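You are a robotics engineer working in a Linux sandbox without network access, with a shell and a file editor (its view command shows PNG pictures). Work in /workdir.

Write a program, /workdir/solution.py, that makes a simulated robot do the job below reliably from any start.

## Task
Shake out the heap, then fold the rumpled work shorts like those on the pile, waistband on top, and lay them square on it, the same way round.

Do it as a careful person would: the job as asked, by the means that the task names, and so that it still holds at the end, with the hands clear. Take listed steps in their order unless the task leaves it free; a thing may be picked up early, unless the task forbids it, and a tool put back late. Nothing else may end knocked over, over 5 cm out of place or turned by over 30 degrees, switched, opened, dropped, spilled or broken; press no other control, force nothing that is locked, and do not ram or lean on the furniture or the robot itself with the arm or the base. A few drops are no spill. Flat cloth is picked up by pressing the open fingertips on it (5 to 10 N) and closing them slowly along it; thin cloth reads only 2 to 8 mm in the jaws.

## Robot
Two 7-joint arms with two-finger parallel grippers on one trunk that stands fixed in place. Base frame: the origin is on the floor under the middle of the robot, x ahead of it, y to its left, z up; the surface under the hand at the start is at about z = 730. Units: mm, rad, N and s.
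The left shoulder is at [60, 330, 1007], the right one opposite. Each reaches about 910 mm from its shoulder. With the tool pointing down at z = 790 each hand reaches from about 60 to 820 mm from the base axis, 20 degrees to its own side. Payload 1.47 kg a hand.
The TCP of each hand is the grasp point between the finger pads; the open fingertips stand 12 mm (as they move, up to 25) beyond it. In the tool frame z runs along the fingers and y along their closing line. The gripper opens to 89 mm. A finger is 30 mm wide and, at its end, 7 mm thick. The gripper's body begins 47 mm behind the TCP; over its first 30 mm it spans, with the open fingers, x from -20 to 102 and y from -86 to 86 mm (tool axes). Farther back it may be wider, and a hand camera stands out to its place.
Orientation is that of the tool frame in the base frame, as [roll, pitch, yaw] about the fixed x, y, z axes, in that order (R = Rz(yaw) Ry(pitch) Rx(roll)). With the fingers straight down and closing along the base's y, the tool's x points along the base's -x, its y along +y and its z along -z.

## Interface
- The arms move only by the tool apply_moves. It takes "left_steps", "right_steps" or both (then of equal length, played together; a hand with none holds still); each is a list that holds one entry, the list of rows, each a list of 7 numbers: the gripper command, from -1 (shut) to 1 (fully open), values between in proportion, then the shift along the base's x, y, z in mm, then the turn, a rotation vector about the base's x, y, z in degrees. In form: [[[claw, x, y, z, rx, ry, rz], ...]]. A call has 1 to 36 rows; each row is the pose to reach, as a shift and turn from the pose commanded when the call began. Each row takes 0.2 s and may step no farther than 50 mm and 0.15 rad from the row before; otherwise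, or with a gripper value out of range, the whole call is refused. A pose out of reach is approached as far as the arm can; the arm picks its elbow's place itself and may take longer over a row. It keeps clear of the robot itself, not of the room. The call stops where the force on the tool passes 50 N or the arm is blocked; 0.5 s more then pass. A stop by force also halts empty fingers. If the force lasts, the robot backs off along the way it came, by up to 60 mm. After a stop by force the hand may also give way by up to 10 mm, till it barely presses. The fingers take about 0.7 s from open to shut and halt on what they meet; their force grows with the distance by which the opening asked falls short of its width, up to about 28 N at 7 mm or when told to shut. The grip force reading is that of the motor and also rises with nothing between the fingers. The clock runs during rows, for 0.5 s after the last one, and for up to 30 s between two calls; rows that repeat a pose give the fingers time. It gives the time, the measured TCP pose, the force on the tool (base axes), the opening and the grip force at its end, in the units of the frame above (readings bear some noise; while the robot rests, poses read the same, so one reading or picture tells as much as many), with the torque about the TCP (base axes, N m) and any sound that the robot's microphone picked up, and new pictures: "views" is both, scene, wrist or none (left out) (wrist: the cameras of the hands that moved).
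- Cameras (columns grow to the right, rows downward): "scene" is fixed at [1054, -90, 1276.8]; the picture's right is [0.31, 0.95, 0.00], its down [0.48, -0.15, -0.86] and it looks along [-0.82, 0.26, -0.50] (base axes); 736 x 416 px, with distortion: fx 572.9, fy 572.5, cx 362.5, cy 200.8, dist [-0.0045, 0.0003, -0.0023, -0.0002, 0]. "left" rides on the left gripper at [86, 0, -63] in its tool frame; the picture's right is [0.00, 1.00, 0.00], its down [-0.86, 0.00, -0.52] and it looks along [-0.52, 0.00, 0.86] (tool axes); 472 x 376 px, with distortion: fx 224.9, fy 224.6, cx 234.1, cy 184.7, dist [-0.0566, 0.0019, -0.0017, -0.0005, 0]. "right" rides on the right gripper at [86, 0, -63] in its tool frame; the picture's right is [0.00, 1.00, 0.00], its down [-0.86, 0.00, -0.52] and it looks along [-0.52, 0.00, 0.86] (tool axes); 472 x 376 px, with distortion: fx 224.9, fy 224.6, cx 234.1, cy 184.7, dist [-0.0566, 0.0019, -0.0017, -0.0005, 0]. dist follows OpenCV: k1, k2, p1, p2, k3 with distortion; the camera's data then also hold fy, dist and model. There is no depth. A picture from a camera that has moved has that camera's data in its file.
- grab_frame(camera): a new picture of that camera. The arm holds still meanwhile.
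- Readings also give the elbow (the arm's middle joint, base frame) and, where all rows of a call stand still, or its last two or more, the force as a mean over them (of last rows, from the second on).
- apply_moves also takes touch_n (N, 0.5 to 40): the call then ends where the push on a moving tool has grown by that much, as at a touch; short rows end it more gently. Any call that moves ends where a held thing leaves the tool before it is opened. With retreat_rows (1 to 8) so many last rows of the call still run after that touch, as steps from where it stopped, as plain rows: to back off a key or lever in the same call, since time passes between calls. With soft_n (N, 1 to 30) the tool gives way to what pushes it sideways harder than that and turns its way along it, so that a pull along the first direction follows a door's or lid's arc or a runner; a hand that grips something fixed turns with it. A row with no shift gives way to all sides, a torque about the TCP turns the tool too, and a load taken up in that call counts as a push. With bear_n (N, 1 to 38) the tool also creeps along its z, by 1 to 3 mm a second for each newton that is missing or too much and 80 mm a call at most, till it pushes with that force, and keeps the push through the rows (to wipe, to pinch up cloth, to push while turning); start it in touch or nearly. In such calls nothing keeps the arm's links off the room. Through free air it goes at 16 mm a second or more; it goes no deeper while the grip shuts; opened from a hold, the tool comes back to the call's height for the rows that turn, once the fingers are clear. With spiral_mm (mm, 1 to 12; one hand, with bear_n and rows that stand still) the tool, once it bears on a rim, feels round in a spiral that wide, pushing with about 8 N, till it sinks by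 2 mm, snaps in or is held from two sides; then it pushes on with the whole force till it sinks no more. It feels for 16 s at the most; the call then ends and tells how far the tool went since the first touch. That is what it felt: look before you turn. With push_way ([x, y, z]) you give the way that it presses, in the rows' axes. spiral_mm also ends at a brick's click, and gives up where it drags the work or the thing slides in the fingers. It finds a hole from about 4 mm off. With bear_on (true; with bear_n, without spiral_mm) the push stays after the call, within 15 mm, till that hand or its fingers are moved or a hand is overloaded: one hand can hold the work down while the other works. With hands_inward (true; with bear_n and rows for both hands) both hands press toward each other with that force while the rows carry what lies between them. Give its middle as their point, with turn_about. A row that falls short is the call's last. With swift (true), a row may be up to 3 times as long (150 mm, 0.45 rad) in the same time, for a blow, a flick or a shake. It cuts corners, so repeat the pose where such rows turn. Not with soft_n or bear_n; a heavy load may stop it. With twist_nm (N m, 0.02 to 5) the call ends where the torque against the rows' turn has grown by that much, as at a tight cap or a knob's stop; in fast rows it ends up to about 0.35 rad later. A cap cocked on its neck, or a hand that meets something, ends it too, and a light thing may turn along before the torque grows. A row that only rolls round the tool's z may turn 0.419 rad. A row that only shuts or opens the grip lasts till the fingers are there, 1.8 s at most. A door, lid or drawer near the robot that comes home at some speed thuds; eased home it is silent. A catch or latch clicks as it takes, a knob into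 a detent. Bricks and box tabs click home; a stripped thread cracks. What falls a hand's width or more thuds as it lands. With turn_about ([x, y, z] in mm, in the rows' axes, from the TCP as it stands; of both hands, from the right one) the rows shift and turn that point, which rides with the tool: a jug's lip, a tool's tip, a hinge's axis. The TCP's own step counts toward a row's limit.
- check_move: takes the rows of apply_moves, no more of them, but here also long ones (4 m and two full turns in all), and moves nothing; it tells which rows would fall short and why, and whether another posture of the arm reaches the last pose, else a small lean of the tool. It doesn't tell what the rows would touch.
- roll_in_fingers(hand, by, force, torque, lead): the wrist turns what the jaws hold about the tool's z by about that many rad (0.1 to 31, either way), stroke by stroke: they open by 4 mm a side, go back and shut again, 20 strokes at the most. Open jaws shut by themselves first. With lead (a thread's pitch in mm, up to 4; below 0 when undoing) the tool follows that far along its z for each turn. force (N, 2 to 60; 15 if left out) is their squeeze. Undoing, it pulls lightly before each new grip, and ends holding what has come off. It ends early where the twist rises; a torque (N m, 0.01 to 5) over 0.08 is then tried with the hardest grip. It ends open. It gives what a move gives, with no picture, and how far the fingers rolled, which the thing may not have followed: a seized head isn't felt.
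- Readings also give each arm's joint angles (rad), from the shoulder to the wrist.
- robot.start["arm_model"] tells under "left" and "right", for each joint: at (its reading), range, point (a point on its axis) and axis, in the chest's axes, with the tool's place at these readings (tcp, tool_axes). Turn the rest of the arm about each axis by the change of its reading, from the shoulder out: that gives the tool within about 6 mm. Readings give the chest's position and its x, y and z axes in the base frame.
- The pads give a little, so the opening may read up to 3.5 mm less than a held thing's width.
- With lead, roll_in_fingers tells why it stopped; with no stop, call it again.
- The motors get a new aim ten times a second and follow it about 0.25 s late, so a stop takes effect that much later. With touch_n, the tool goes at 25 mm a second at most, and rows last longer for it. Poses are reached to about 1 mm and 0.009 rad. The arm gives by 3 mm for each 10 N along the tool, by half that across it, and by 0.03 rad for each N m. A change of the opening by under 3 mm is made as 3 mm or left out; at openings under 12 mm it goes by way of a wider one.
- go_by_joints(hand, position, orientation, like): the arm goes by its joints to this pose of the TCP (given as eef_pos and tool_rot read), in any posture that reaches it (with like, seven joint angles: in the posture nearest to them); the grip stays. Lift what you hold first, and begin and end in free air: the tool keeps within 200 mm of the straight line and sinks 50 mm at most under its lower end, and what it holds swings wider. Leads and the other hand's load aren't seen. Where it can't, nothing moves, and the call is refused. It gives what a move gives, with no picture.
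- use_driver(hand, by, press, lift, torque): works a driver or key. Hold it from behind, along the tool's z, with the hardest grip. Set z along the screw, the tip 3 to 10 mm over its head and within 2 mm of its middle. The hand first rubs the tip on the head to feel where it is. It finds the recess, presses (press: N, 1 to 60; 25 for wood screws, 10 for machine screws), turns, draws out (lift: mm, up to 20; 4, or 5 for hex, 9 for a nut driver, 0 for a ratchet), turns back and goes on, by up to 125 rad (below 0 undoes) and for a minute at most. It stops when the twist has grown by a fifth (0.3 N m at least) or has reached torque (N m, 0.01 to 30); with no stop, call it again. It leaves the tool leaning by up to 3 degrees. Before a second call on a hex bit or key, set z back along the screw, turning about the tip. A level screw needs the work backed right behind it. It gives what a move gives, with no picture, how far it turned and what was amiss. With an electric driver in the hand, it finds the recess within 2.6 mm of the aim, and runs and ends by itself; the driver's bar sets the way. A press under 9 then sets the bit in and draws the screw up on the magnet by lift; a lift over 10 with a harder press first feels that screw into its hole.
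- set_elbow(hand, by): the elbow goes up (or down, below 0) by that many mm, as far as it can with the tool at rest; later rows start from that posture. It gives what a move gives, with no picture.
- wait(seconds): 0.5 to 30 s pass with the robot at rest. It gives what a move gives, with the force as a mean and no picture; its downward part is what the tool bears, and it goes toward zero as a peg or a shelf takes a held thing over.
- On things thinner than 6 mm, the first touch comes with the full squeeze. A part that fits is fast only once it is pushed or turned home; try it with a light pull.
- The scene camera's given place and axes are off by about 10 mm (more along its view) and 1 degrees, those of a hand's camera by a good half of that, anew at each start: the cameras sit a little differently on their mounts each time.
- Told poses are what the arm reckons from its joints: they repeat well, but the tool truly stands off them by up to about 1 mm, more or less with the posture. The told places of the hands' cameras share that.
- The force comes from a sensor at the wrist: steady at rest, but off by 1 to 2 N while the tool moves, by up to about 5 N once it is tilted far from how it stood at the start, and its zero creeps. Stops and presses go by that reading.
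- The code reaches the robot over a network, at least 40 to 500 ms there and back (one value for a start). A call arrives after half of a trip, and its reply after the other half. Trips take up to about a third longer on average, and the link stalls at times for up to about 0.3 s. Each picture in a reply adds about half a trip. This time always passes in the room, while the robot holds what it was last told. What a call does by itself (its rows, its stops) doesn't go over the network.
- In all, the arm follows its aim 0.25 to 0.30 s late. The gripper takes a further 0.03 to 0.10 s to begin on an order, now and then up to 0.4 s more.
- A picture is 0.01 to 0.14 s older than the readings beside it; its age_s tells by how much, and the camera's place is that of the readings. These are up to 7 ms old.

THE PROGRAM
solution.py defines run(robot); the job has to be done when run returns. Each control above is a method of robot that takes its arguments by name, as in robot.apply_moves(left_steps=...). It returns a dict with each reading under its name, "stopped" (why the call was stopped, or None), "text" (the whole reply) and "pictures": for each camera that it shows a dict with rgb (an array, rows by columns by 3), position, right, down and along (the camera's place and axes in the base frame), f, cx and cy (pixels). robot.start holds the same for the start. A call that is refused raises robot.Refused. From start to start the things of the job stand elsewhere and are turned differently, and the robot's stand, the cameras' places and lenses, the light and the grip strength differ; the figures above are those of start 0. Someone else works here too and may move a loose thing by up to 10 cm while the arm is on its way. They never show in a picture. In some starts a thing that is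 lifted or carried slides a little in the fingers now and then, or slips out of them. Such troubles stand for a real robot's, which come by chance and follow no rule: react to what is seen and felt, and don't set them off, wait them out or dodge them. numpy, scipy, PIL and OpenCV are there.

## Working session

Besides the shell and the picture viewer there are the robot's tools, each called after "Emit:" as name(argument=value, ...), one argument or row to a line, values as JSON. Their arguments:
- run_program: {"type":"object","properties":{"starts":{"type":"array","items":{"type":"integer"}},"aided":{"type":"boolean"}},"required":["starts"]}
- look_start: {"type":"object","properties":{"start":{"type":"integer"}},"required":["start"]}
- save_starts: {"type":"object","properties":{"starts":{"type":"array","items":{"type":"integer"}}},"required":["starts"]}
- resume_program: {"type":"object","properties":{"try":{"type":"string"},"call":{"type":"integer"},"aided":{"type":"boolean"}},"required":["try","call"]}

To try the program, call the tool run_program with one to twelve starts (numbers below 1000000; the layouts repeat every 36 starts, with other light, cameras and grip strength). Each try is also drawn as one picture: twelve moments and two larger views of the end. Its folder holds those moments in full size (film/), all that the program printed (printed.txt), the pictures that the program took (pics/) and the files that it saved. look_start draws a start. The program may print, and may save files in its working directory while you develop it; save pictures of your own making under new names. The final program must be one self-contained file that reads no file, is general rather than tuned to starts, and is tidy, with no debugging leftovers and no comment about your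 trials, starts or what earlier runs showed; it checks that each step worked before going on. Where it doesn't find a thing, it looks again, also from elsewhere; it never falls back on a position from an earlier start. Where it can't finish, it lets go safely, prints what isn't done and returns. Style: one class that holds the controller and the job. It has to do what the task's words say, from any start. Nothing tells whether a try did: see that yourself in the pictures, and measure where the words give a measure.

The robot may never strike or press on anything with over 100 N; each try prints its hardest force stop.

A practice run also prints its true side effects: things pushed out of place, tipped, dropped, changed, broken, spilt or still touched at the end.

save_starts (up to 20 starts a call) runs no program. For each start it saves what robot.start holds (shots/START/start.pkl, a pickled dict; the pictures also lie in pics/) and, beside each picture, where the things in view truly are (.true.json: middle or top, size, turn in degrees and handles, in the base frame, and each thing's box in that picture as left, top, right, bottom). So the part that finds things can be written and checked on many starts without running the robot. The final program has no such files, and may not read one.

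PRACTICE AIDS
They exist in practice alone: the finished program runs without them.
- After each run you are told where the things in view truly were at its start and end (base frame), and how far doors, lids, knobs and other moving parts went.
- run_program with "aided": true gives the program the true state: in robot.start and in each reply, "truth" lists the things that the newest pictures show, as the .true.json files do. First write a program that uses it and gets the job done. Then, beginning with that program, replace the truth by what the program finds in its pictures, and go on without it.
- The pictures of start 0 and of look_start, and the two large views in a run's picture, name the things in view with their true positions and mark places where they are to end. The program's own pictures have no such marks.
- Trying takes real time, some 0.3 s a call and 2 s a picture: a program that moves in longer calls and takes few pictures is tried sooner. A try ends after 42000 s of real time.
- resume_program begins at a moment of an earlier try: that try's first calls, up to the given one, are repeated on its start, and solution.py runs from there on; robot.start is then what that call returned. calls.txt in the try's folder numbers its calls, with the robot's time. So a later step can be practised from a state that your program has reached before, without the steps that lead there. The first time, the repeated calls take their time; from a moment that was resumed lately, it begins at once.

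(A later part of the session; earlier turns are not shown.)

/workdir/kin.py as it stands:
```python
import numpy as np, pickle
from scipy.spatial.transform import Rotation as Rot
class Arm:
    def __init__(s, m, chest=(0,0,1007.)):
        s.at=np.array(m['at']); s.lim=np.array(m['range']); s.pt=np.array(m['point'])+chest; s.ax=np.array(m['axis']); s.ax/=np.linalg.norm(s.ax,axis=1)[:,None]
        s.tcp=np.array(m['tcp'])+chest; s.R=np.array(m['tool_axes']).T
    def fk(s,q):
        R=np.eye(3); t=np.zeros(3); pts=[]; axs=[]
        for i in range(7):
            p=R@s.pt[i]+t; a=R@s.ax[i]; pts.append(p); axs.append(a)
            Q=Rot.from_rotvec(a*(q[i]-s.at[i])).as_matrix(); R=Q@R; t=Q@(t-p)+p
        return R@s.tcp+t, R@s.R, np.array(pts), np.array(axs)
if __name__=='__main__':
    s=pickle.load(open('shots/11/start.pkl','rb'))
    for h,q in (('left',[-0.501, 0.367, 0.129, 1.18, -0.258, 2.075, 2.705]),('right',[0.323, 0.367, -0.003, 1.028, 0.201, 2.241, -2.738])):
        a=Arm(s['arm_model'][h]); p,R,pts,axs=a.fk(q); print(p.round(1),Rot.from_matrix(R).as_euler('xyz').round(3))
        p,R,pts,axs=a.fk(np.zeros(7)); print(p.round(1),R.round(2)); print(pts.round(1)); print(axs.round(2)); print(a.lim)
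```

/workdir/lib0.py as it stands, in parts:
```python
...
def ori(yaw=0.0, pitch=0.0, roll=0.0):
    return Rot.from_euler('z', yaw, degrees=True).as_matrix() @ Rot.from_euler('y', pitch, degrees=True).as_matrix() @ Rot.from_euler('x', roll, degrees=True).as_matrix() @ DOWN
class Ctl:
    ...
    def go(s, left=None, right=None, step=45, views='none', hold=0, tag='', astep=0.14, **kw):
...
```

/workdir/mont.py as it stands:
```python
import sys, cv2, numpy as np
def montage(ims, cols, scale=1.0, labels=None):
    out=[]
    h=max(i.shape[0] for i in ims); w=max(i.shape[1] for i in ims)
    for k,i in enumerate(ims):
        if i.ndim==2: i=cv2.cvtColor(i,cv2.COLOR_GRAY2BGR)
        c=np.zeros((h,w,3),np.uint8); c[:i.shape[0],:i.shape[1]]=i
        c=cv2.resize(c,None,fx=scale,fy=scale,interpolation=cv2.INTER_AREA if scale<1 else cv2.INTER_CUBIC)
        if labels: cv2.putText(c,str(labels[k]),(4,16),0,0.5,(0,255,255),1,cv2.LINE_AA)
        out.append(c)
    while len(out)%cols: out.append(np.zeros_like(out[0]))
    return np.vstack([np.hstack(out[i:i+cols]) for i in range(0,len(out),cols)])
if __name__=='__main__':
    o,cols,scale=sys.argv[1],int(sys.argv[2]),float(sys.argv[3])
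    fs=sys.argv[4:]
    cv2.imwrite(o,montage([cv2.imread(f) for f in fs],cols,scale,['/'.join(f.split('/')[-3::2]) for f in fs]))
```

Emit:
run_program(
  starts=[11],
  aided=true,
)

```text
start 11: the program ran to its end; ended at 22 s after 7 calls; force stops 0; side effects: work shorts is still touched; picture: runs/006_start11/film.png
truly, at the start (base frame, mm): blue work shorts middle [545.0, 224.0, 763.0], its own corners (two of the hem, then the upper outer ends) [[494.0, 233.0, 731.0], [499.0, 115.0, 731.0], [608.0, 102.0, 733.0], [634.0, 251.0, 733.0]], the middle of its top edge [562.0, 147.0, 731.0], 18% lying open; folded blue work shorts middle [491.0, 562.0, 766.0], turned -89.0 degrees; folded blue work shorts middle [483.0, 559.0, 750.0], turned -92.0 degrees; clothes board middle [495.0, 567.0, 736.0], turned -90.0 degrees
truly, at the end (base frame, mm): blue work shorts middle [470.0, 206.0, 1133.0], its own corners (two of the hem, then the upper outer ends) [[476.0, 298.0, 917.0], [447.0, 74.0, 1084.0], [493.0, 106.0, 1060.0], [457.0, 206.0, 1053.0]], the middle of its top edge [476.0, 125.0, 1125.0], 10% lying open
 88.9
left_finger_force: 0.1
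left_joint angles: [-0.01, 0.408, 0.227, 2.133, -0.152, 0.614, 1.895]
left_elbow: [223.1, 319.8, 1256.1]
right_eef_pos: [379.8, -200.4, 1099.7]
right_tool_rot: [3.14, -0.002, 2.095]
right_wrist_force: [0.1, -0.3, -0.2]
right_moment: [0.04, 0.02, 0.0]
right_width: 88.9
right_finger_force: 0.0
right_joint angles: [0.304, -0.447, 0.061, 2.089, 0.028, 1.496, -1.737]
right_elbow: [-16.1, -350.9, 1294.0]
left joints allow a turn about the tool's z of: [5.585, -1.92]
chest position: [-0.3, -0.0, 1007.0]
chest axes: [[1.0, 0.0, 0.0001], [0.0, 1.0, 0.0], [-0.0001, 0.0, 1.0]]
stopped in row 3 (left hand): the force on the tool changed by as much as was asked; the commanded pose now lies on the row's line, as far along as the tool got
 t 16.5 real 43.7 None ('l', [549.6, 222.5, 779.9], [1.5, -1.1, 12.0], 24.3, 25.5) ('r', [379.7, -200.5, 1099.7], [0.0, -0.2, 0.0], 88.9, 0.1)
 t 18.6 real 30.8 None ('l', [499.4, 199.9, 998.4], [-0.4, -0.4, -2.2], 18.6, 25.9) ('r', [380.0, -200.3, 1099.6], [0.2, -0.1, -0.2], 88.9, 0.0)
 t 21.7 real 45.9 None ('l', [489.3, 200.5, 1200.1], [-0.6, 0.2, -2.5], 17.9, 22.8) ('r', [390.8, -226.7, 1072.1], [0.1, -0.1, -0.1], 88.9, 0.0)
t: 21.7
left_eef_pos: [489.3, 200.5, 1200.1]
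left_tool_rot: [-2.751, 0.002, 1.569]
left_wrist_force: [-0.6, 0.2, -2.5]
left_moment: [-0.03, -0.15, 0.04]
left_width: 17.9
left_finger_force: 22.8
left_joint angles: [0.145, 0.63, 0.279, 0.414, -0.019, 2.478, 1.958]
left_elbow: [269.0, 285.2, 1214.1]
left hand out of reach, approached as far as the arm can: row 11 (row 11: the arm is stretched; short by 19.0 mm and 0.035 rad)
right_eef_pos: [390.8, -226.7, 1072.1]
right_tool_rot: [2.663, 0.546, -2.997]
right_wrist_force: [0.1, -0.1, -0.1]
right_moment: [0.02, 0.01, 0.02]
right_width: 88.9
right_finger_force: 0.0
right_joint angles: [0.81, -1.073, -0.602, 2.677, -0.192, 0.822, -3.016]
right_elbow: [-82.0, -522.0, 1185.1]
left joints allow a turn about the tool's z of: [5.061, -1.222]
right joints allow a turn about the tool's z of: [6.283, -0.698]
chest position: [-0.2, -0.0, 1007.0]
chest axes: [[1.0, 0.0, 0.0], [0.0, 1.0, 0.0], [0.0, 0.0, 1.0]]
{'name': 'blue work shorts', 'centre': [471.0, 206.0, 1133.0], 'corners': [[402.0, 252.0, 1147.0], [459.0, 58.0, 1086.0], [537.0, 104.0, 1085.0], [491.0, 307.0, 919.0]], 'top_z': 1240.0, 'own_corners': [[481.0, 297.0, 917.0], [453.0, 72.0, 1084.0], [499.0, 105.0, 1062.0], [456.0, 206.0, 1053.0]], 'lies_open': 0.1, 'neck': [479.0, 125.0, 1126.0]}
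```

```bash
cd /workdir; grep real runs/006_start11/printed.txt; R=runs/006_start11/pics; ls $R | grep png | tr '\n' ' '; python3 mont.py tmp/a.png 3 0.85 $(ls $R/*.png | tail -12)
```

```text
 t 2.2 real 2.4 None ('l', [455.2, 352.1, 1069.2], [-0.2, 0.0, 0.0], 88.9, 0.0) ('r', [379.6, -200.9, 1099.4], [-0.1, -0.2, 0.1], 88.9, 0.0)
 t 5.3 real 3.0 None ('l', [454.7, 351.7, 1000.0], [-0.4, 0.0, 0.1], 88.9, 0.1) ('r', [379.9, -200.6, 1099.7], [0.0, -0.2, 0.0], 88.9, 0.1)
 t 7.3 real 4.6 None ('l', [544.7, 224.0, 899.7], [-0.1, 0.1, -0.5], 88.9, 0.0) ('r', [380.0, -200.4, 1099.7], [0.0, -0.1, 0.0], 88.9, 0.1)
 t 13.7 real 42.2 stopped in row 3 (left hand): the force on the tool changed by as much as was asked; the commanded pose now lies on the row's line, as far along as the tool got ('l', [545.6, 224.0, 773.4], [-0.1, 0.0, 3.8], 88.9, 0.1) ('r', [379.8, -200.4, 1099.7], [0.1, -0.3, -0.2], 88.9, 0.0)
 t 16.5 real 43.7 None ('l', [549.6, 222.5, 779.9], [1.5, -1.1, 12.0], 24.3, 25.5) ('r', [379.7, -200.5, 1099.7], [0.0, -0.2, 0.0], 88.9, 0.1)
 t 18.6 real 30.8 None ('l', [499.4, 199.9, 998.4], [-0.4, -0.4, -2.2], 18.6, 25.9) ('r', [380.0, -200.3, 1099.6], [0.2, -0.1, -0.2], 88.9, 0.0)
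 t 21.7 real 45.9 None ('l', [489.3, 200.5, 1200.1], [-0.6, 0.2, -2.5], 17.9, 22.8) ('r', [390.8, -226.7, 1072.1], [0.1, -0.1, -0.1], 88.9, 0.0)
000_left.png 000_right.png 000_scene.png 004_left.png 004_scene.png 005_left.png 005_scene.png 006_left.png 006_scene.png 007_left.png 007_scene.png 008_left.png 008_right.png 008_scene.png 
```

View /workdir/tmp/a.png

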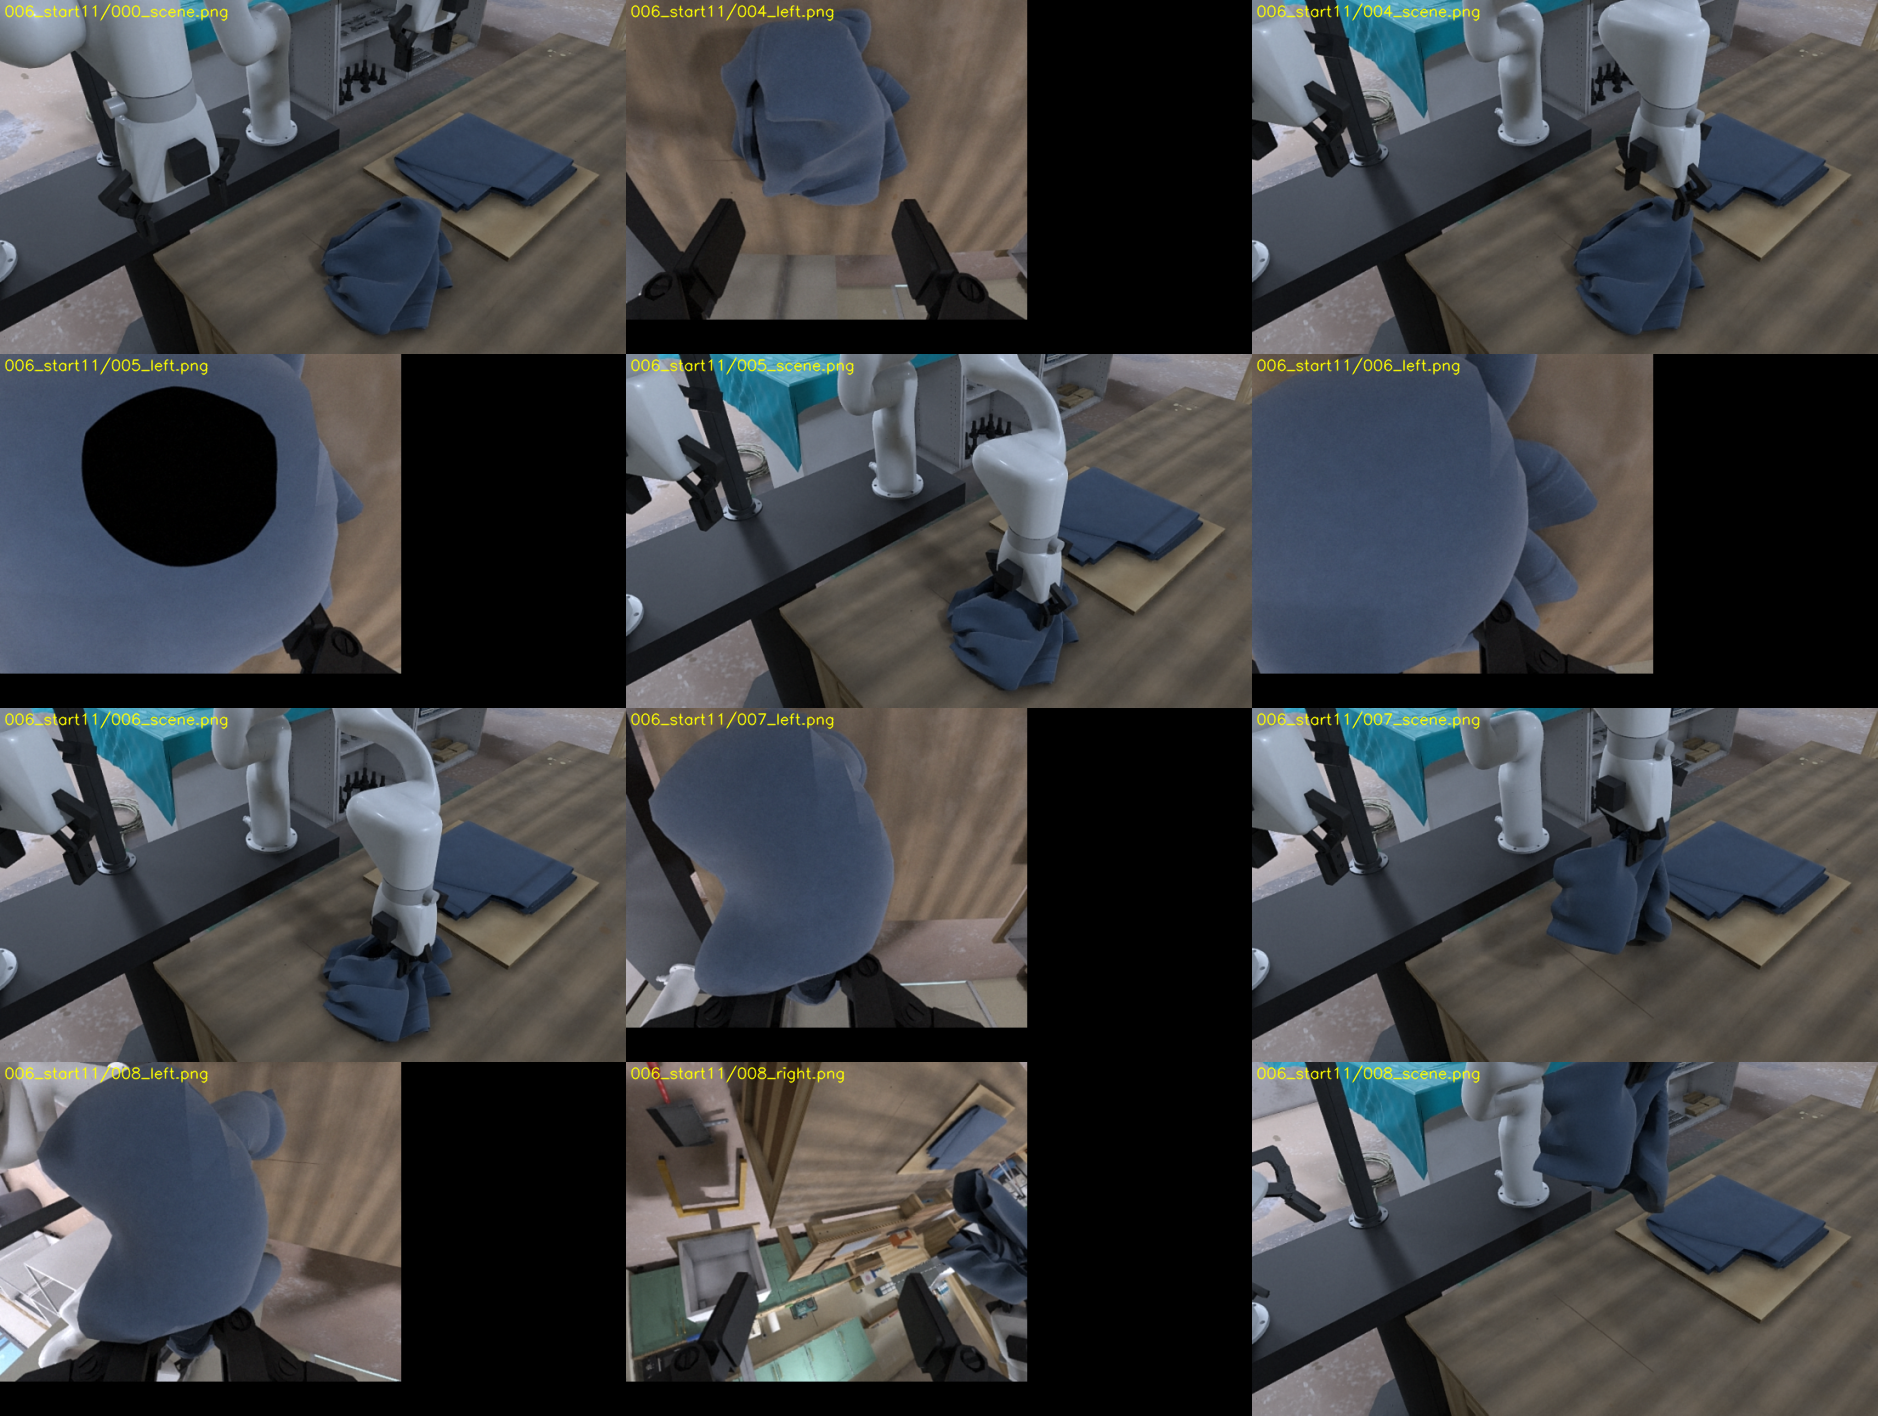

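```bash
which gcc cc clang tcc g++ as ld rustc go node java; python3 -c "
import pkgutil; print([m.name for m in pkgutil.iter_modules() if 'site-packages' in str(m.module_finder)])"; lscpu | egrep 'Model name|Flags' | cut -c1-900; cd /workdir
```

```text
['OpenGL', 'PIL', 'absl', 'etils', 'fsspec', 'glfw', 'importlib_resources', 'mujoco', 'numpy', 'scipy', 'typing_extensions', 'zipp']which: no gcc in (/usr/local/sbin:/usr/local/bin:/usr/sbin:/usr/bin:/sbin:/bin)
which: no cc in (/usr/local/sbin:/usr/local/bin:/usr/sbin:/usr/bin:/sbin:/bin)
which: no clang in (/usr/local/sbin:/usr/local/bin:/usr/sbin:/usr/bin:/sbin:/bin)
which: no tcc in (/usr/local/sbin:/usr/local/bin:/usr/sbin:/usr/bin:/sbin:/bin)
which: no g++ in (/usr/local/sbin:/usr/local/bin:/usr/sbin:/usr/bin:/sbin:/bin)
which: no as in (/usr/local/sbin:/usr/local/bin:/usr/sbin:/usr/bin:/sbin:/bin)
which: no ld in (/usr/local/sbin:/usr/local/bin:/usr/sbin:/usr/bin:/sbin:/bin)
which: no rustc in (/usr/local/sbin:/usr/local/bin:/usr/sbin:/usr/bin:/sbin:/bin)
which: no go in (/usr/local/sbin:/usr/local/bin:/usr/sbin:/usr/bin:/sbin:/bin)
which: no node in (/usr/local/sbin:/usr/local/bin:/usr/sbin:/usr/bin:/sbin:/bin)
which: no java in (/usr/local/sbin:/usr/local/bin:/usr/sbin:/usr/bin:/sbin:/bin)
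bash: lscpu: command not found
```

```bash
cd /workdir; cat > body.py <<'E'
def run(robot):
    print('clock', time.time())
    c = Ctl(robot)
    c.joints('right', [400,-200,1100], ori(70,115))
    c.joints('left', [500,220,1100], ori(0,-30))
    c.go(left=(None,), views='both')
    t = c.truth()
    cen = np.array(t['centre']); k = max((np.array(x) for x in t['corners']), key=lambda x: np.linalg.norm((x-cen)[:2]))
    d = (k-cen)[:2]; d /= np.linalg.norm(d); p = k[:2]-25*d
    az = (np.degrees(np.arctan2(d[1], d[0]))+90+90) % 180 - 90
    print(k, az)
    c.go(left=([*p, 860], ori(az), 0.6), views='wrist')
    c.go(left=([*p, 775],))
    c.go(left=(None,), n=4, bear_n=6)
    c.go(left=(None, None, -1), n=6, bear_n=6, views='both')
    c.path([dict(left=([*p, 950],)), dict(left=([480,150,1430], ori(-20,80)))], views='both')
    c.truth()
    c.go(right=(None,), views='wrist')
    P = c.p['left']
    c.path([dict(left=(P+[0,0,-140],)), dict(left=(P,)), dict(left=(P+[0,0,-140],)), dict(left=(P,)), dict(left=(P+[100,0,0],)), dict(left=(P-[40,0,0],)), dict(left=(P+[100,0,0],)), dict(left=(P,)), dict(n=4, right=(None,))], swift=True, views='both')
    c.truth()
    print('clock', time.time())
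E
cat lib0.py body.py > solution.py
```

```text
(no output)
```

Emit:
run_program(
  starts=[0,1,2],
  aided=true,
)

```text
start 0: the program crashed; ended at 0 s after 1 calls; force stops 0; side effects: none; picture: runs/007_start0/film.png
truly, at the start (base frame, mm): blue work shorts middle [545.0, 196.0, 763.0], its own corners (two of the hem, then the upper outer ends) [[596.0, 187.0, 731.0], [591.0, 305.0, 731.0], [482.0, 318.0, 733.0], [456.0, 169.0, 733.0]], the middle of its top edge [528.0, 273.0, 731.0], 18% lying open
truly, at the end (base frame, mm): blue work shorts middle [545.0, 196.0, 763.0], its own corners (two of the hem, then the upper outer ends) [[596.0, 187.0, 731.0], [591.0, 305.0, 731.0], [482.0, 318.0, 733.0], [456.0, 169.0, 733.0]], the middle of its top edge [528.0, 273.0, 731.0], 18% lying open
clock 1798471473.5352967
Traceback (most recent call last):
  File "solution.py", line 92, in run
    c.joints('right', [400,-200,1100], ori(70,115))
    ~~~~~~~~^^^^^^^^^^^^^^^^^^^^^^^^^^^^^^^^^^^^^^^
  File "solution.py", line 51, in joints
    s.last = s.r.go_by_joints(hand=h, position=list(map(float, p)), orientation=Rot.from_matrix(R).as_euler('xyz').tolist(), like=q.tolist())
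             ~~~~~~~~~~~~~~~~^^^^^^^^^^^^^^^^^^^^^^^^^^^^^^^^^^^^^^^^^^^^^^^^^^^^^^^^^^^^^^^^^^^^^^^^^^^^^^^^^^^^^^^^^^^^^^^^^^^^^^^^^^^^^^^^
Refused: it found no way there; nothing moved

start 1: the program crashed; ended at 0 s after 1 calls; force stops 0; side effects: none; picture: runs/007_start1/film.png
truly, at the start (base frame, mm): blue work shorts middle [544.0, 224.0, 763.0], its own corners (two of the hem, then the upper outer ends) [[494.0, 234.0, 731.0], [499.0, 115.0, 731.0], [607.0, 102.0, 733.0], [634.0, 252.0, 733.0]], the middle of its top edge [562.0, 147.0, 731.0], 18% lying open
truly, at the end (base frame, mm): blue work shorts middle [544.0, 224.0, 763.0], its own corners (two of the hem, then the upper outer ends) [[494.0, 234.0, 731.0], [499.0, 115.0, 731.0], [607.0, 102.0, 733.0], [634.0, 252.0, 733.0]], the middle of its top edge [562.0, 147.0, 731.0], 18% lying open
clock 1798471474.722027
Traceback (most recent call last):
  File "solution.py", line 92, in run
    c.joints('right', [400,-200,1100], ori(70,115))
    ~~~~~~~~^^^^^^^^^^^^^^^^^^^^^^^^^^^^^^^^^^^^^^^
  File "solution.py", line 51, in joints
    s.last = s.r.go_by_joints(hand=h, position=list(map(float, p)), orientation=Rot.from_matrix(R).as_euler('xyz').tolist(), like=q.tolist())
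             ~~~~~~~~~~~~~~~~^^^^^^^^^^^^^^^^^^^^^^^^^^^^^^^^^^^^^^^^^^^^^^^^^^^^^^^^^^^^^^^^^^^^^^^^^^^^^^^^^^^^^^^^^^^^^^^^^^^^^^^^^^^^^^^^
Refused: it found no way there; nothing moved

start 2: the program crashed; ended at 0 s after 1 calls; force stops 0; side effects: none; picture: runs/007_start2/film.png
truly, at the start (base frame, mm): blue work shorts middle [533.0, 217.0, 763.0], its own corners (two of the hem, then the upper outer ends) [[511.0, 264.0, 731.0], [502.0, 151.0, 731.0], [501.0, 158.0, 761.0], [476.0, 222.0, 732.0]], the middle of its top edge [554.0, 130.0, 782.0], 20% lying open
truly, at the end (base frame, mm): blue work shorts middle [533.0, 217.0, 763.0], its own corners (two of the hem, then the upper outer ends) [[511.0, 264.0, 731.0], [502.0, 151.0, 731.0], [501.0, 158.0, 761.0], [476.0, 222.0, 732.0]], the middle of its top edge [554.0, 130.0, 782.0], 20% lying open
clock 1798471473.531294
Traceback (most recent call last):
  File "solution.py", line 92, in run
    c.joints('right', [400,-200,1100], ori(70,115))
    ~~~~~~~~^^^^^^^^^^^^^^^^^^^^^^^^^^^^^^^^^^^^^^^
  File "solution.py", line 51, in joints
    s.last = s.r.go_by_joints(hand=h, position=list(map(float, p)), orientation=Rot.from_matrix(R).as_euler('xyz').tolist(), like=q.tolist())
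             ~~~~~~~~~~~~~~~~^^^^^^^^^^^^^^^^^^^^^^^^^^^^^^^^^^^^^^^^^^^^^^^^^^^^^^^^^^^^^^^^^^^^^^^^^^^^^^^^^^^^^^^^^^^^^^^^^^^^^^^^^^^^^^^^
Refused: it found no way there; nothing moved
```

```bash
cd /workdir; cat >> lib0.py <<'E'
    def unwind(s, goals):
        """Turn the downward hands to face ahead, the way round that the last joint allows."""
        legs = [{}, {}, {}]
        for h, p in goals.items():
            q7 = s.last[h+'_joint angles'][6]*(1 if h == 'left' else -1)
            az0 = np.degrees(np.arctan2(s.R[h][1, 0], s.R[h][0, 0]))
            d = min((-az0+k*360 for k in (-1, 0, 1)), key=lambda d: abs(np.degrees(q7)+d))
            for i in range(3): legs[i][h] = (s.p[h]+(np.array(p)-s.p[h])*max(0, i)/2, ori(az0+d*(i+1)/3))
        return s.path(legs)
E
python3 - <<'E'
s=open('/workdir/body.py').read()
s=s.replace("""    c.joints('right', [400,-200,1100], ori(70,115))
    c.joints('left', [500,220,1100], ori(0,-30))
    c.go(left=(None,), views='both')
""","""    c.unwind({'left': [450,250,1100], 'right': [450,-250,1100]})
    c.go(left=([500,220,1100], ori(0,-30)), right=([480,-250,1050], ori(60,100)), views='both', hold=2)
    print(c.last['text'])
""")
open('/workdir/body.py','w').write(s)
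E
cat lib0.py body.py > solution.py
```

```text
(no output)
```

Emit:
run_program(
  starts=[0,1,2],
  aided=true,
)

```text
start 0: the program ran to its end; ended at 23 s after 9 calls; force stops 0; side effects: work shorts is still touched; picture: runs/008_start0/film.png
truly, at the start (base frame, mm): blue work shorts middle [545.0, 196.0, 763.0], its own corners (two of the hem, then the upper outer ends) [[596.0, 187.0, 731.0], [591.0, 305.0, 731.0], [482.0, 318.0, 733.0], [456.0, 169.0, 733.0]], the middle of its top edge [528.0, 273.0, 731.0], 18% lying open
truly, at the end (base frame, mm): blue work shorts middle [513.0, 131.0, 1122.0], its own corners (two of the hem, then the upper outer ends) [[543.0, 19.0, 1037.0], [546.0, 152.0, 1414.0], [411.0, 154.0, 1033.0], [587.0, 41.0, 915.0]], the middle of its top edge [558.0, 208.0, 949.0], 14% lying open
ing, up to 43 N
chest position: [0.4, 1.2, 1007.0]
chest axes: [[1.0, 0.0, -0.0005], [0.0, 1.0, -0.0011], [0.0005, 0.0011, 1.0]]
hardest press of base, trunk or arm so far: 43 N
stops so far: 1
stopped in row 12 (right hand): the arm was blocked (forearm on something outside); the commanded pose is now the measured one
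   truth [[596.0, 187.0, 731.0], [591.0, 305.0, 731.0], [482.0, 318.0, 733.0], [456.0, 169.0, 733.0]] [528.0, 273.0, 731.0] 0.18 852.0
[558. 330. 736.] -5.541204778039855
 t 9.2 real 1 l [490, 234, 1087] F[0.3, 1.5, -1.6] w82.9/0.0 r [473, -253, 1064] F[-0.8, 2.8, 4.3] w88.7/0.1 the right forearm leant on something, up to 58 N hardest press of base, trunk or arm so far: 53 N stopped in row 2 (right hand): the arm was blocked (forearm on something outside); the commanded pose is now the measured one
 t 11.1 real 4 l [556, 303, 778] F[-0.5, 0.7, 0.9] w70.8/0.3 r [473, -253, 1064] F[-1.5, 3.7, 4.7] w88.7/0.0 the right forearm leant on something, up to 36 N hardest press of base, trunk or arm so far: 53 N
 t 12.5 real 12 l [551, 303, 767] F[-0.2, 0.4, 1.3] w70.8/0.0 r [473, -253, 1064] F[-1.4, 3.7, 4.6] w88.7/0.0 the right forearm leant on something, up to 24 N hardest press of base, trunk or arm so far: 53 N
 t 16.3 real 54 l [550, 303, 762] F[0.0, -0.2, 6.0] w7.2/15.6 r [473, -253, 1064] F[-1.4, 3.5, 4.6] w88.7/0.0 the right forearm leant on something, up to 28 N hardest press of base, trunk or arm so far: 53 N
 t 20.3 real 56 l [478, 150, 1426] F[-0.4, 0.4, -2.6] w4.1/28.1 r [473, -253, 1064] F[-1.3, 3.5, 4.7] w88.7/0.0 the right forearm leant on something, up to 26 N hardest press of base, trunk or arm so far: 53 N
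   truth [[470.0, 12.0, 868.0], [539.0, 154.0, 1461.0], [427.0, 95.0, 1038.0], [557.0, 134.0, 880.0]] [571.0, 198.0, 978.0] 0.11 1476.0
 t 21.1 real 10 l [478, 151, 1427] F[-0.2, 0.3, -2.5] w4.1/27.9 r [473, -253, 1064] F[-1.6, 3.6, 4.5] w88.7/0.1 the right forearm leant on something, up to 21 N hardest press of base, trunk or arm so far: 53 N
 t 22.4 real 18 l [475, 151, 1396] F[-3.4, 2.1, 3.6] w4.1/28.1 r [472, -255, 1065] F[-3.2, 4.6, 4.8] w88.7/0.1 the right forearm leant on something, up to 51 N hardest press of base, trunk or arm so far: 53 N stopped in row 4 (right hand): the arm was blocked (forearm on something outside); the commanded pose is now the measured one
   truth [[526.0, 57.0, 1046.0], [533.0, 161.0, 1431.0], [420.0, 160.0, 1074.0], [586.0, 92.0, 932.0]] [562.0, 207.0, 997.0] 0.12 1450.0
clock 1798471677.691848

start 1: the program ran to its end; ended at 28 s after 9 calls; force stops 0; side effects: work shorts is still touched; picture: runs/008_start1/film.png
truly, at the start (base frame, mm): blue work shorts middle [544.0, 224.0, 763.0], its own corners (two of the hem, then the upper outer ends) [[494.0, 234.0, 731.0], [499.0, 115.0, 731.0], [607.0, 102.0, 733.0], [634.0, 252.0, 733.0]], the middle of its top edge [562.0, 147.0, 731.0], 18% lying open
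truly, at the end (base frame, mm): blue work shorts middle [544.0, 159.0, 1123.0], its own corners (two of the hem, then the upper outer ends) [[660.0, 164.0, 841.0], [496.0, 114.0, 1389.0], [581.0, 163.0, 1072.0], [498.0, 130.0, 870.0]], the middle of its top edge [536.0, 240.0, 991.0], 12% lying open
, -0.201, 1.429, 0.087, 1.885, 0.178]
left_elbow: [156.0, 304.0, 1288.1]
right_eef_pos: [471.1, -251.1, 1066.0]
right_tool_rot: [-2.581, -1.161, 0.218]
right_wrist_force: [0.1, 0.2, 0.1]
right_moment: [0.05, -0.01, -0.03]
right_width: 88.7
right_finger_force: 0.1
right_joint angles: [0.908, -1.021, -0.853, 2.806, 0.616, 0.169, -1.187]
right_elbow: [-52.1, -537.0, 1188.9]
left joints allow a turn about the tool's z of: [3.142, -2.793]
right joints allow a turn about the tool's z of: [4.538, -3.316]
the right forearm leant on something, up to 77 N
chest position: [0.3, 0.5, 1007.0]
chest axes: [[1.0, 0.0, -0.0003], [0.0, 1.0, -0.0008], [0.0003, 0.0008, 1.0]]
hardest press of base, trunk or arm so far: 71 N
stops so far: 1
stopped in row 12 (right hand): the arm was blocked (forearm on something outside); the commanded pose is now the measured one
   truth [[494.0, 234.0, 731.0], [499.0, 115.0, 731.0], [607.0, 102.0, 733.0], [634.0, 252.0, 733.0]] [562.0, 147.0, 731.0] 0.18 852.0
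[532.  90. 736.] -5.117314849972644
 t 11.7 real 3 l [533, 114, 860] F[-0.7, 0.0, 0.3] w70.7/0.0 r [469, -250, 1071] F[-0.1, 0.2, -0.2] w88.7/0.1 the right forearm leant on something, up to 34 N hardest press of base, trunk or arm so far: 71 N
 t 13.1 real 4 l [534, 114, 776] F[-0.3, -0.3, 0.7] w70.7/0.3 r [469, -250, 1071] F[0.0, -0.1, 0.0] w88.7/0.1 hardest press of base, trunk or arm so far: 71 N
 t 14.7 real 13 l [534, 114, 766] F[-0.5, -0.2, 1.0] w70.7/0.2 r [469, -250, 1071] F[-0.1, 0.1, 0.0] w88.7/0.0 hardest press of base, trunk or arm so far: 71 N
 t 18.8 real 64 l [534, 114, 760] F[-0.9, 0.2, 6.4] w7.1/16.7 r [469, -250, 1071] F[-0.1, 0.2, -0.1] w88.7/0.1 hardest press of base, trunk or arm so far: 71 N
 t 22.8 real 57 l [479, 151, 1426] F[-0.2, -0.8, -2.3] w6.0/13.4 r [469, -250, 1071] F[-0.4, 0.1, -0.3] w88.7/0.1 hardest press of base, trunk or arm so far: 71 N
   truth [[508.0, 100.0, 848.0], [501.0, 118.0, 1386.0], [551.0, 64.0, 1087.0], [454.0, 260.0, 897.0]] [583.0, 193.0, 1001.0] 0.12 1462.0
 t 24.1 real 20 l [479, 151, 1426] F[0.2, -0.7, -2.6] w6.0/13.0 r [469, -250, 1071] F[-0.5, 0.3, -0.2] w88.7/0.0 hardest press of base, trunk or arm so far: 71 N
 t 27.5 real 86 l [479, 151, 1427] F[-0.1, -0.3, -2.3] w6.0/13.2 r [470, -250, 1071] F[-0.2, 0.1, 0.0] w88.7/0.0 hardest press of base, trunk or arm so far: 71 N
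   truth [[540.0, 167.0, 824.0], [494.0, 114.0, 1390.0], [523.0, 159.0, 1065.0], [442.0, 84.0, 878.0]] [404.0, 204.0, 998.0] 0.1 1462.0
clock 1798471769.532255

start 2: the program ran to its end; ended at 26 s after 9 calls; force stops 0; side effects: work shorts is still touched; picture: runs/008_start2/film.png
truly, at the start (base frame, mm): blue work shorts middle [533.0, 217.0, 763.0], its own corners (two of the hem, then the upper outer ends) [[511.0, 264.0, 731.0], [502.0, 151.0, 731.0], [501.0, 158.0, 761.0], [476.0, 222.0, 732.0]], the middle of its top edge [554.0, 130.0, 782.0], 20% lying open
truly, at the end (base frame, mm): blue work shorts middle [514.0, 141.0, 1128.0], its own corners (two of the hem, then the upper outer ends) [[563.0, 101.0, 1156.0], [567.0, 72.0, 787.0], [466.0, 147.0, 955.0], [487.0, 233.0, 1295.0]], the middle of its top edge [459.0, 194.0, 1143.0], 10% lying open
left_finger_force: 0.0
left_joint angles: [0.347, 0.236, -0.187, 1.339, 0.106, 1.955, 0.173]
left_elbow: [175.3, 299.0, 1280.1]
right_eef_pos: [473.4, -253.6, 1061.2]
right_tool_rot: [-2.513, -1.262, 0.197]
right_wrist_force: [-2.6, -1.3, 3.5]
right_moment: [-0.34, 0.23, -0.24]
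right_width: 88.7
right_finger_force: 0.1
right_joint angles: [0.883, -0.96, -0.855, 2.752, 1.127, 0.276, -1.735]
right_elbow: [-48.9, -525.0, 1203.0]
left joints allow a turn about the tool's z of: [3.316, -2.967]
right joints allow a turn about the tool's z of: [4.887, -3.142]
the right forearm leant on something, up to 41 N
chest position: [-0.0, -0.1, 1007.1]
chest axes: [[1.0, 0.0, 0.0], [0.0, 1.0, -0.0001], [0.0, 0.0001, 1.0]]
hardest press of base, trunk or arm so far: 41 N
stops so far: 1
stopped in row 12 (right hand): the arm was blocked (forearm on something outside); the commanded pose is now the measured one
   truth [[511.0, 264.0, 731.0], [502.0, 151.0, 731.0], [501.0, 158.0, 761.0], [476.0, 222.0, 732.0]] [554.0, 130.0, 782.0] 0.2 844.0
[421. 347. 764.] 40.74616356388083
 t 11.0 real 3 l [437, 327, 861] F[0.6, 0.0, 0.2] w70.7/0.1 r [474, -254, 1061] F[-2.8, -1.7, 3.5] w88.7/0.1 hardest press of base, trunk or arm so far: 41 N
 t 12.1 real 5 l [437, 328, 775] F[-0.5, -0.7, 0.5] w70.7/0.0 r [474, -254, 1061] F[-2.5, -1.6, 3.4] w88.7/0.0 hardest press of base, trunk or arm so far: 41 N
 t 13.4 real 13 l [437, 328, 768] F[0.2, 0.2, 1.4] w70.7/0.4 r [474, -254, 1061] F[-2.6, -1.6, 3.4] w88.7/0.0 hardest press of base, trunk or arm so far: 41 N
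 t 17.9 real 75 l [440, 328, 766] F[2.5, -1.5, 7.7] w11.9/26.2 r [474, -254, 1061] F[-2.6, -1.6, 3.4] w88.7/0.0 hardest press of base, trunk or arm so far: 41 N
 t 21.9 real 57 l [477, 150, 1426] F[-0.3, 1.7, -2.3] w7.1/12.6 r [474, -254, 1061] F[-2.7, -1.5, 3.5] w88.7/0.2 hardest press of base, trunk or arm so far: 41 N
   truth [[567.0, 173.0, 1181.0], [568.0, 72.0, 839.0], [449.0, 89.0, 992.0], [526.0, 207.0, 1301.0]] [452.0, 170.0, 1163.0] 0.11 1439.0
 t 22.7 real 21 l [477, 150, 1426] F[-0.5, 1.3, -2.0] w7.1/12.5 r [474, -254, 1061] F[-2.5, -1.6, 3.6] w88.7/0.0 hardest press of base, trunk or arm so far: 41 N
 t 25.7 real 78 l [477, 151, 1426] F[-0.3, 1.4, -1.9] w4.8/6.4 r [474, -253, 1061] F[-2.4, -1.5, 3.4] w88.7/0.0 hardest press of base, trunk or arm so far: 41 N
   truth [[557.0, 124.0, 1151.0], [539.0, 69.0, 795.0], [458.0, 135.0, 958.0], [477.0, 233.0, 1294.0]] [450.0, 185.0, 1142.0] 0.09 1432.0
clock 1798471773.8517783
```

```bash
cd /workdir; ls runs/008_start1/pics | grep png | tr '\n' ' '; python3 mont.py tmp/a.png 3 0.85 $(for s in 0 1 2; do ls runs/008_start$s/pics/*scene.png | sed -n '2p;$p'; ls runs/008_start$s/pics/*right.png | tail -1; done)
```

```text
000_left.png 000_right.png 000_scene.png 003_left.png 003_right.png 003_scene.png 004_left.png 008_left.png 008_scene.png 009_left.png 009_scene.png 010_right.png 011_left.png 011_right.png 011_scene.png 
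```

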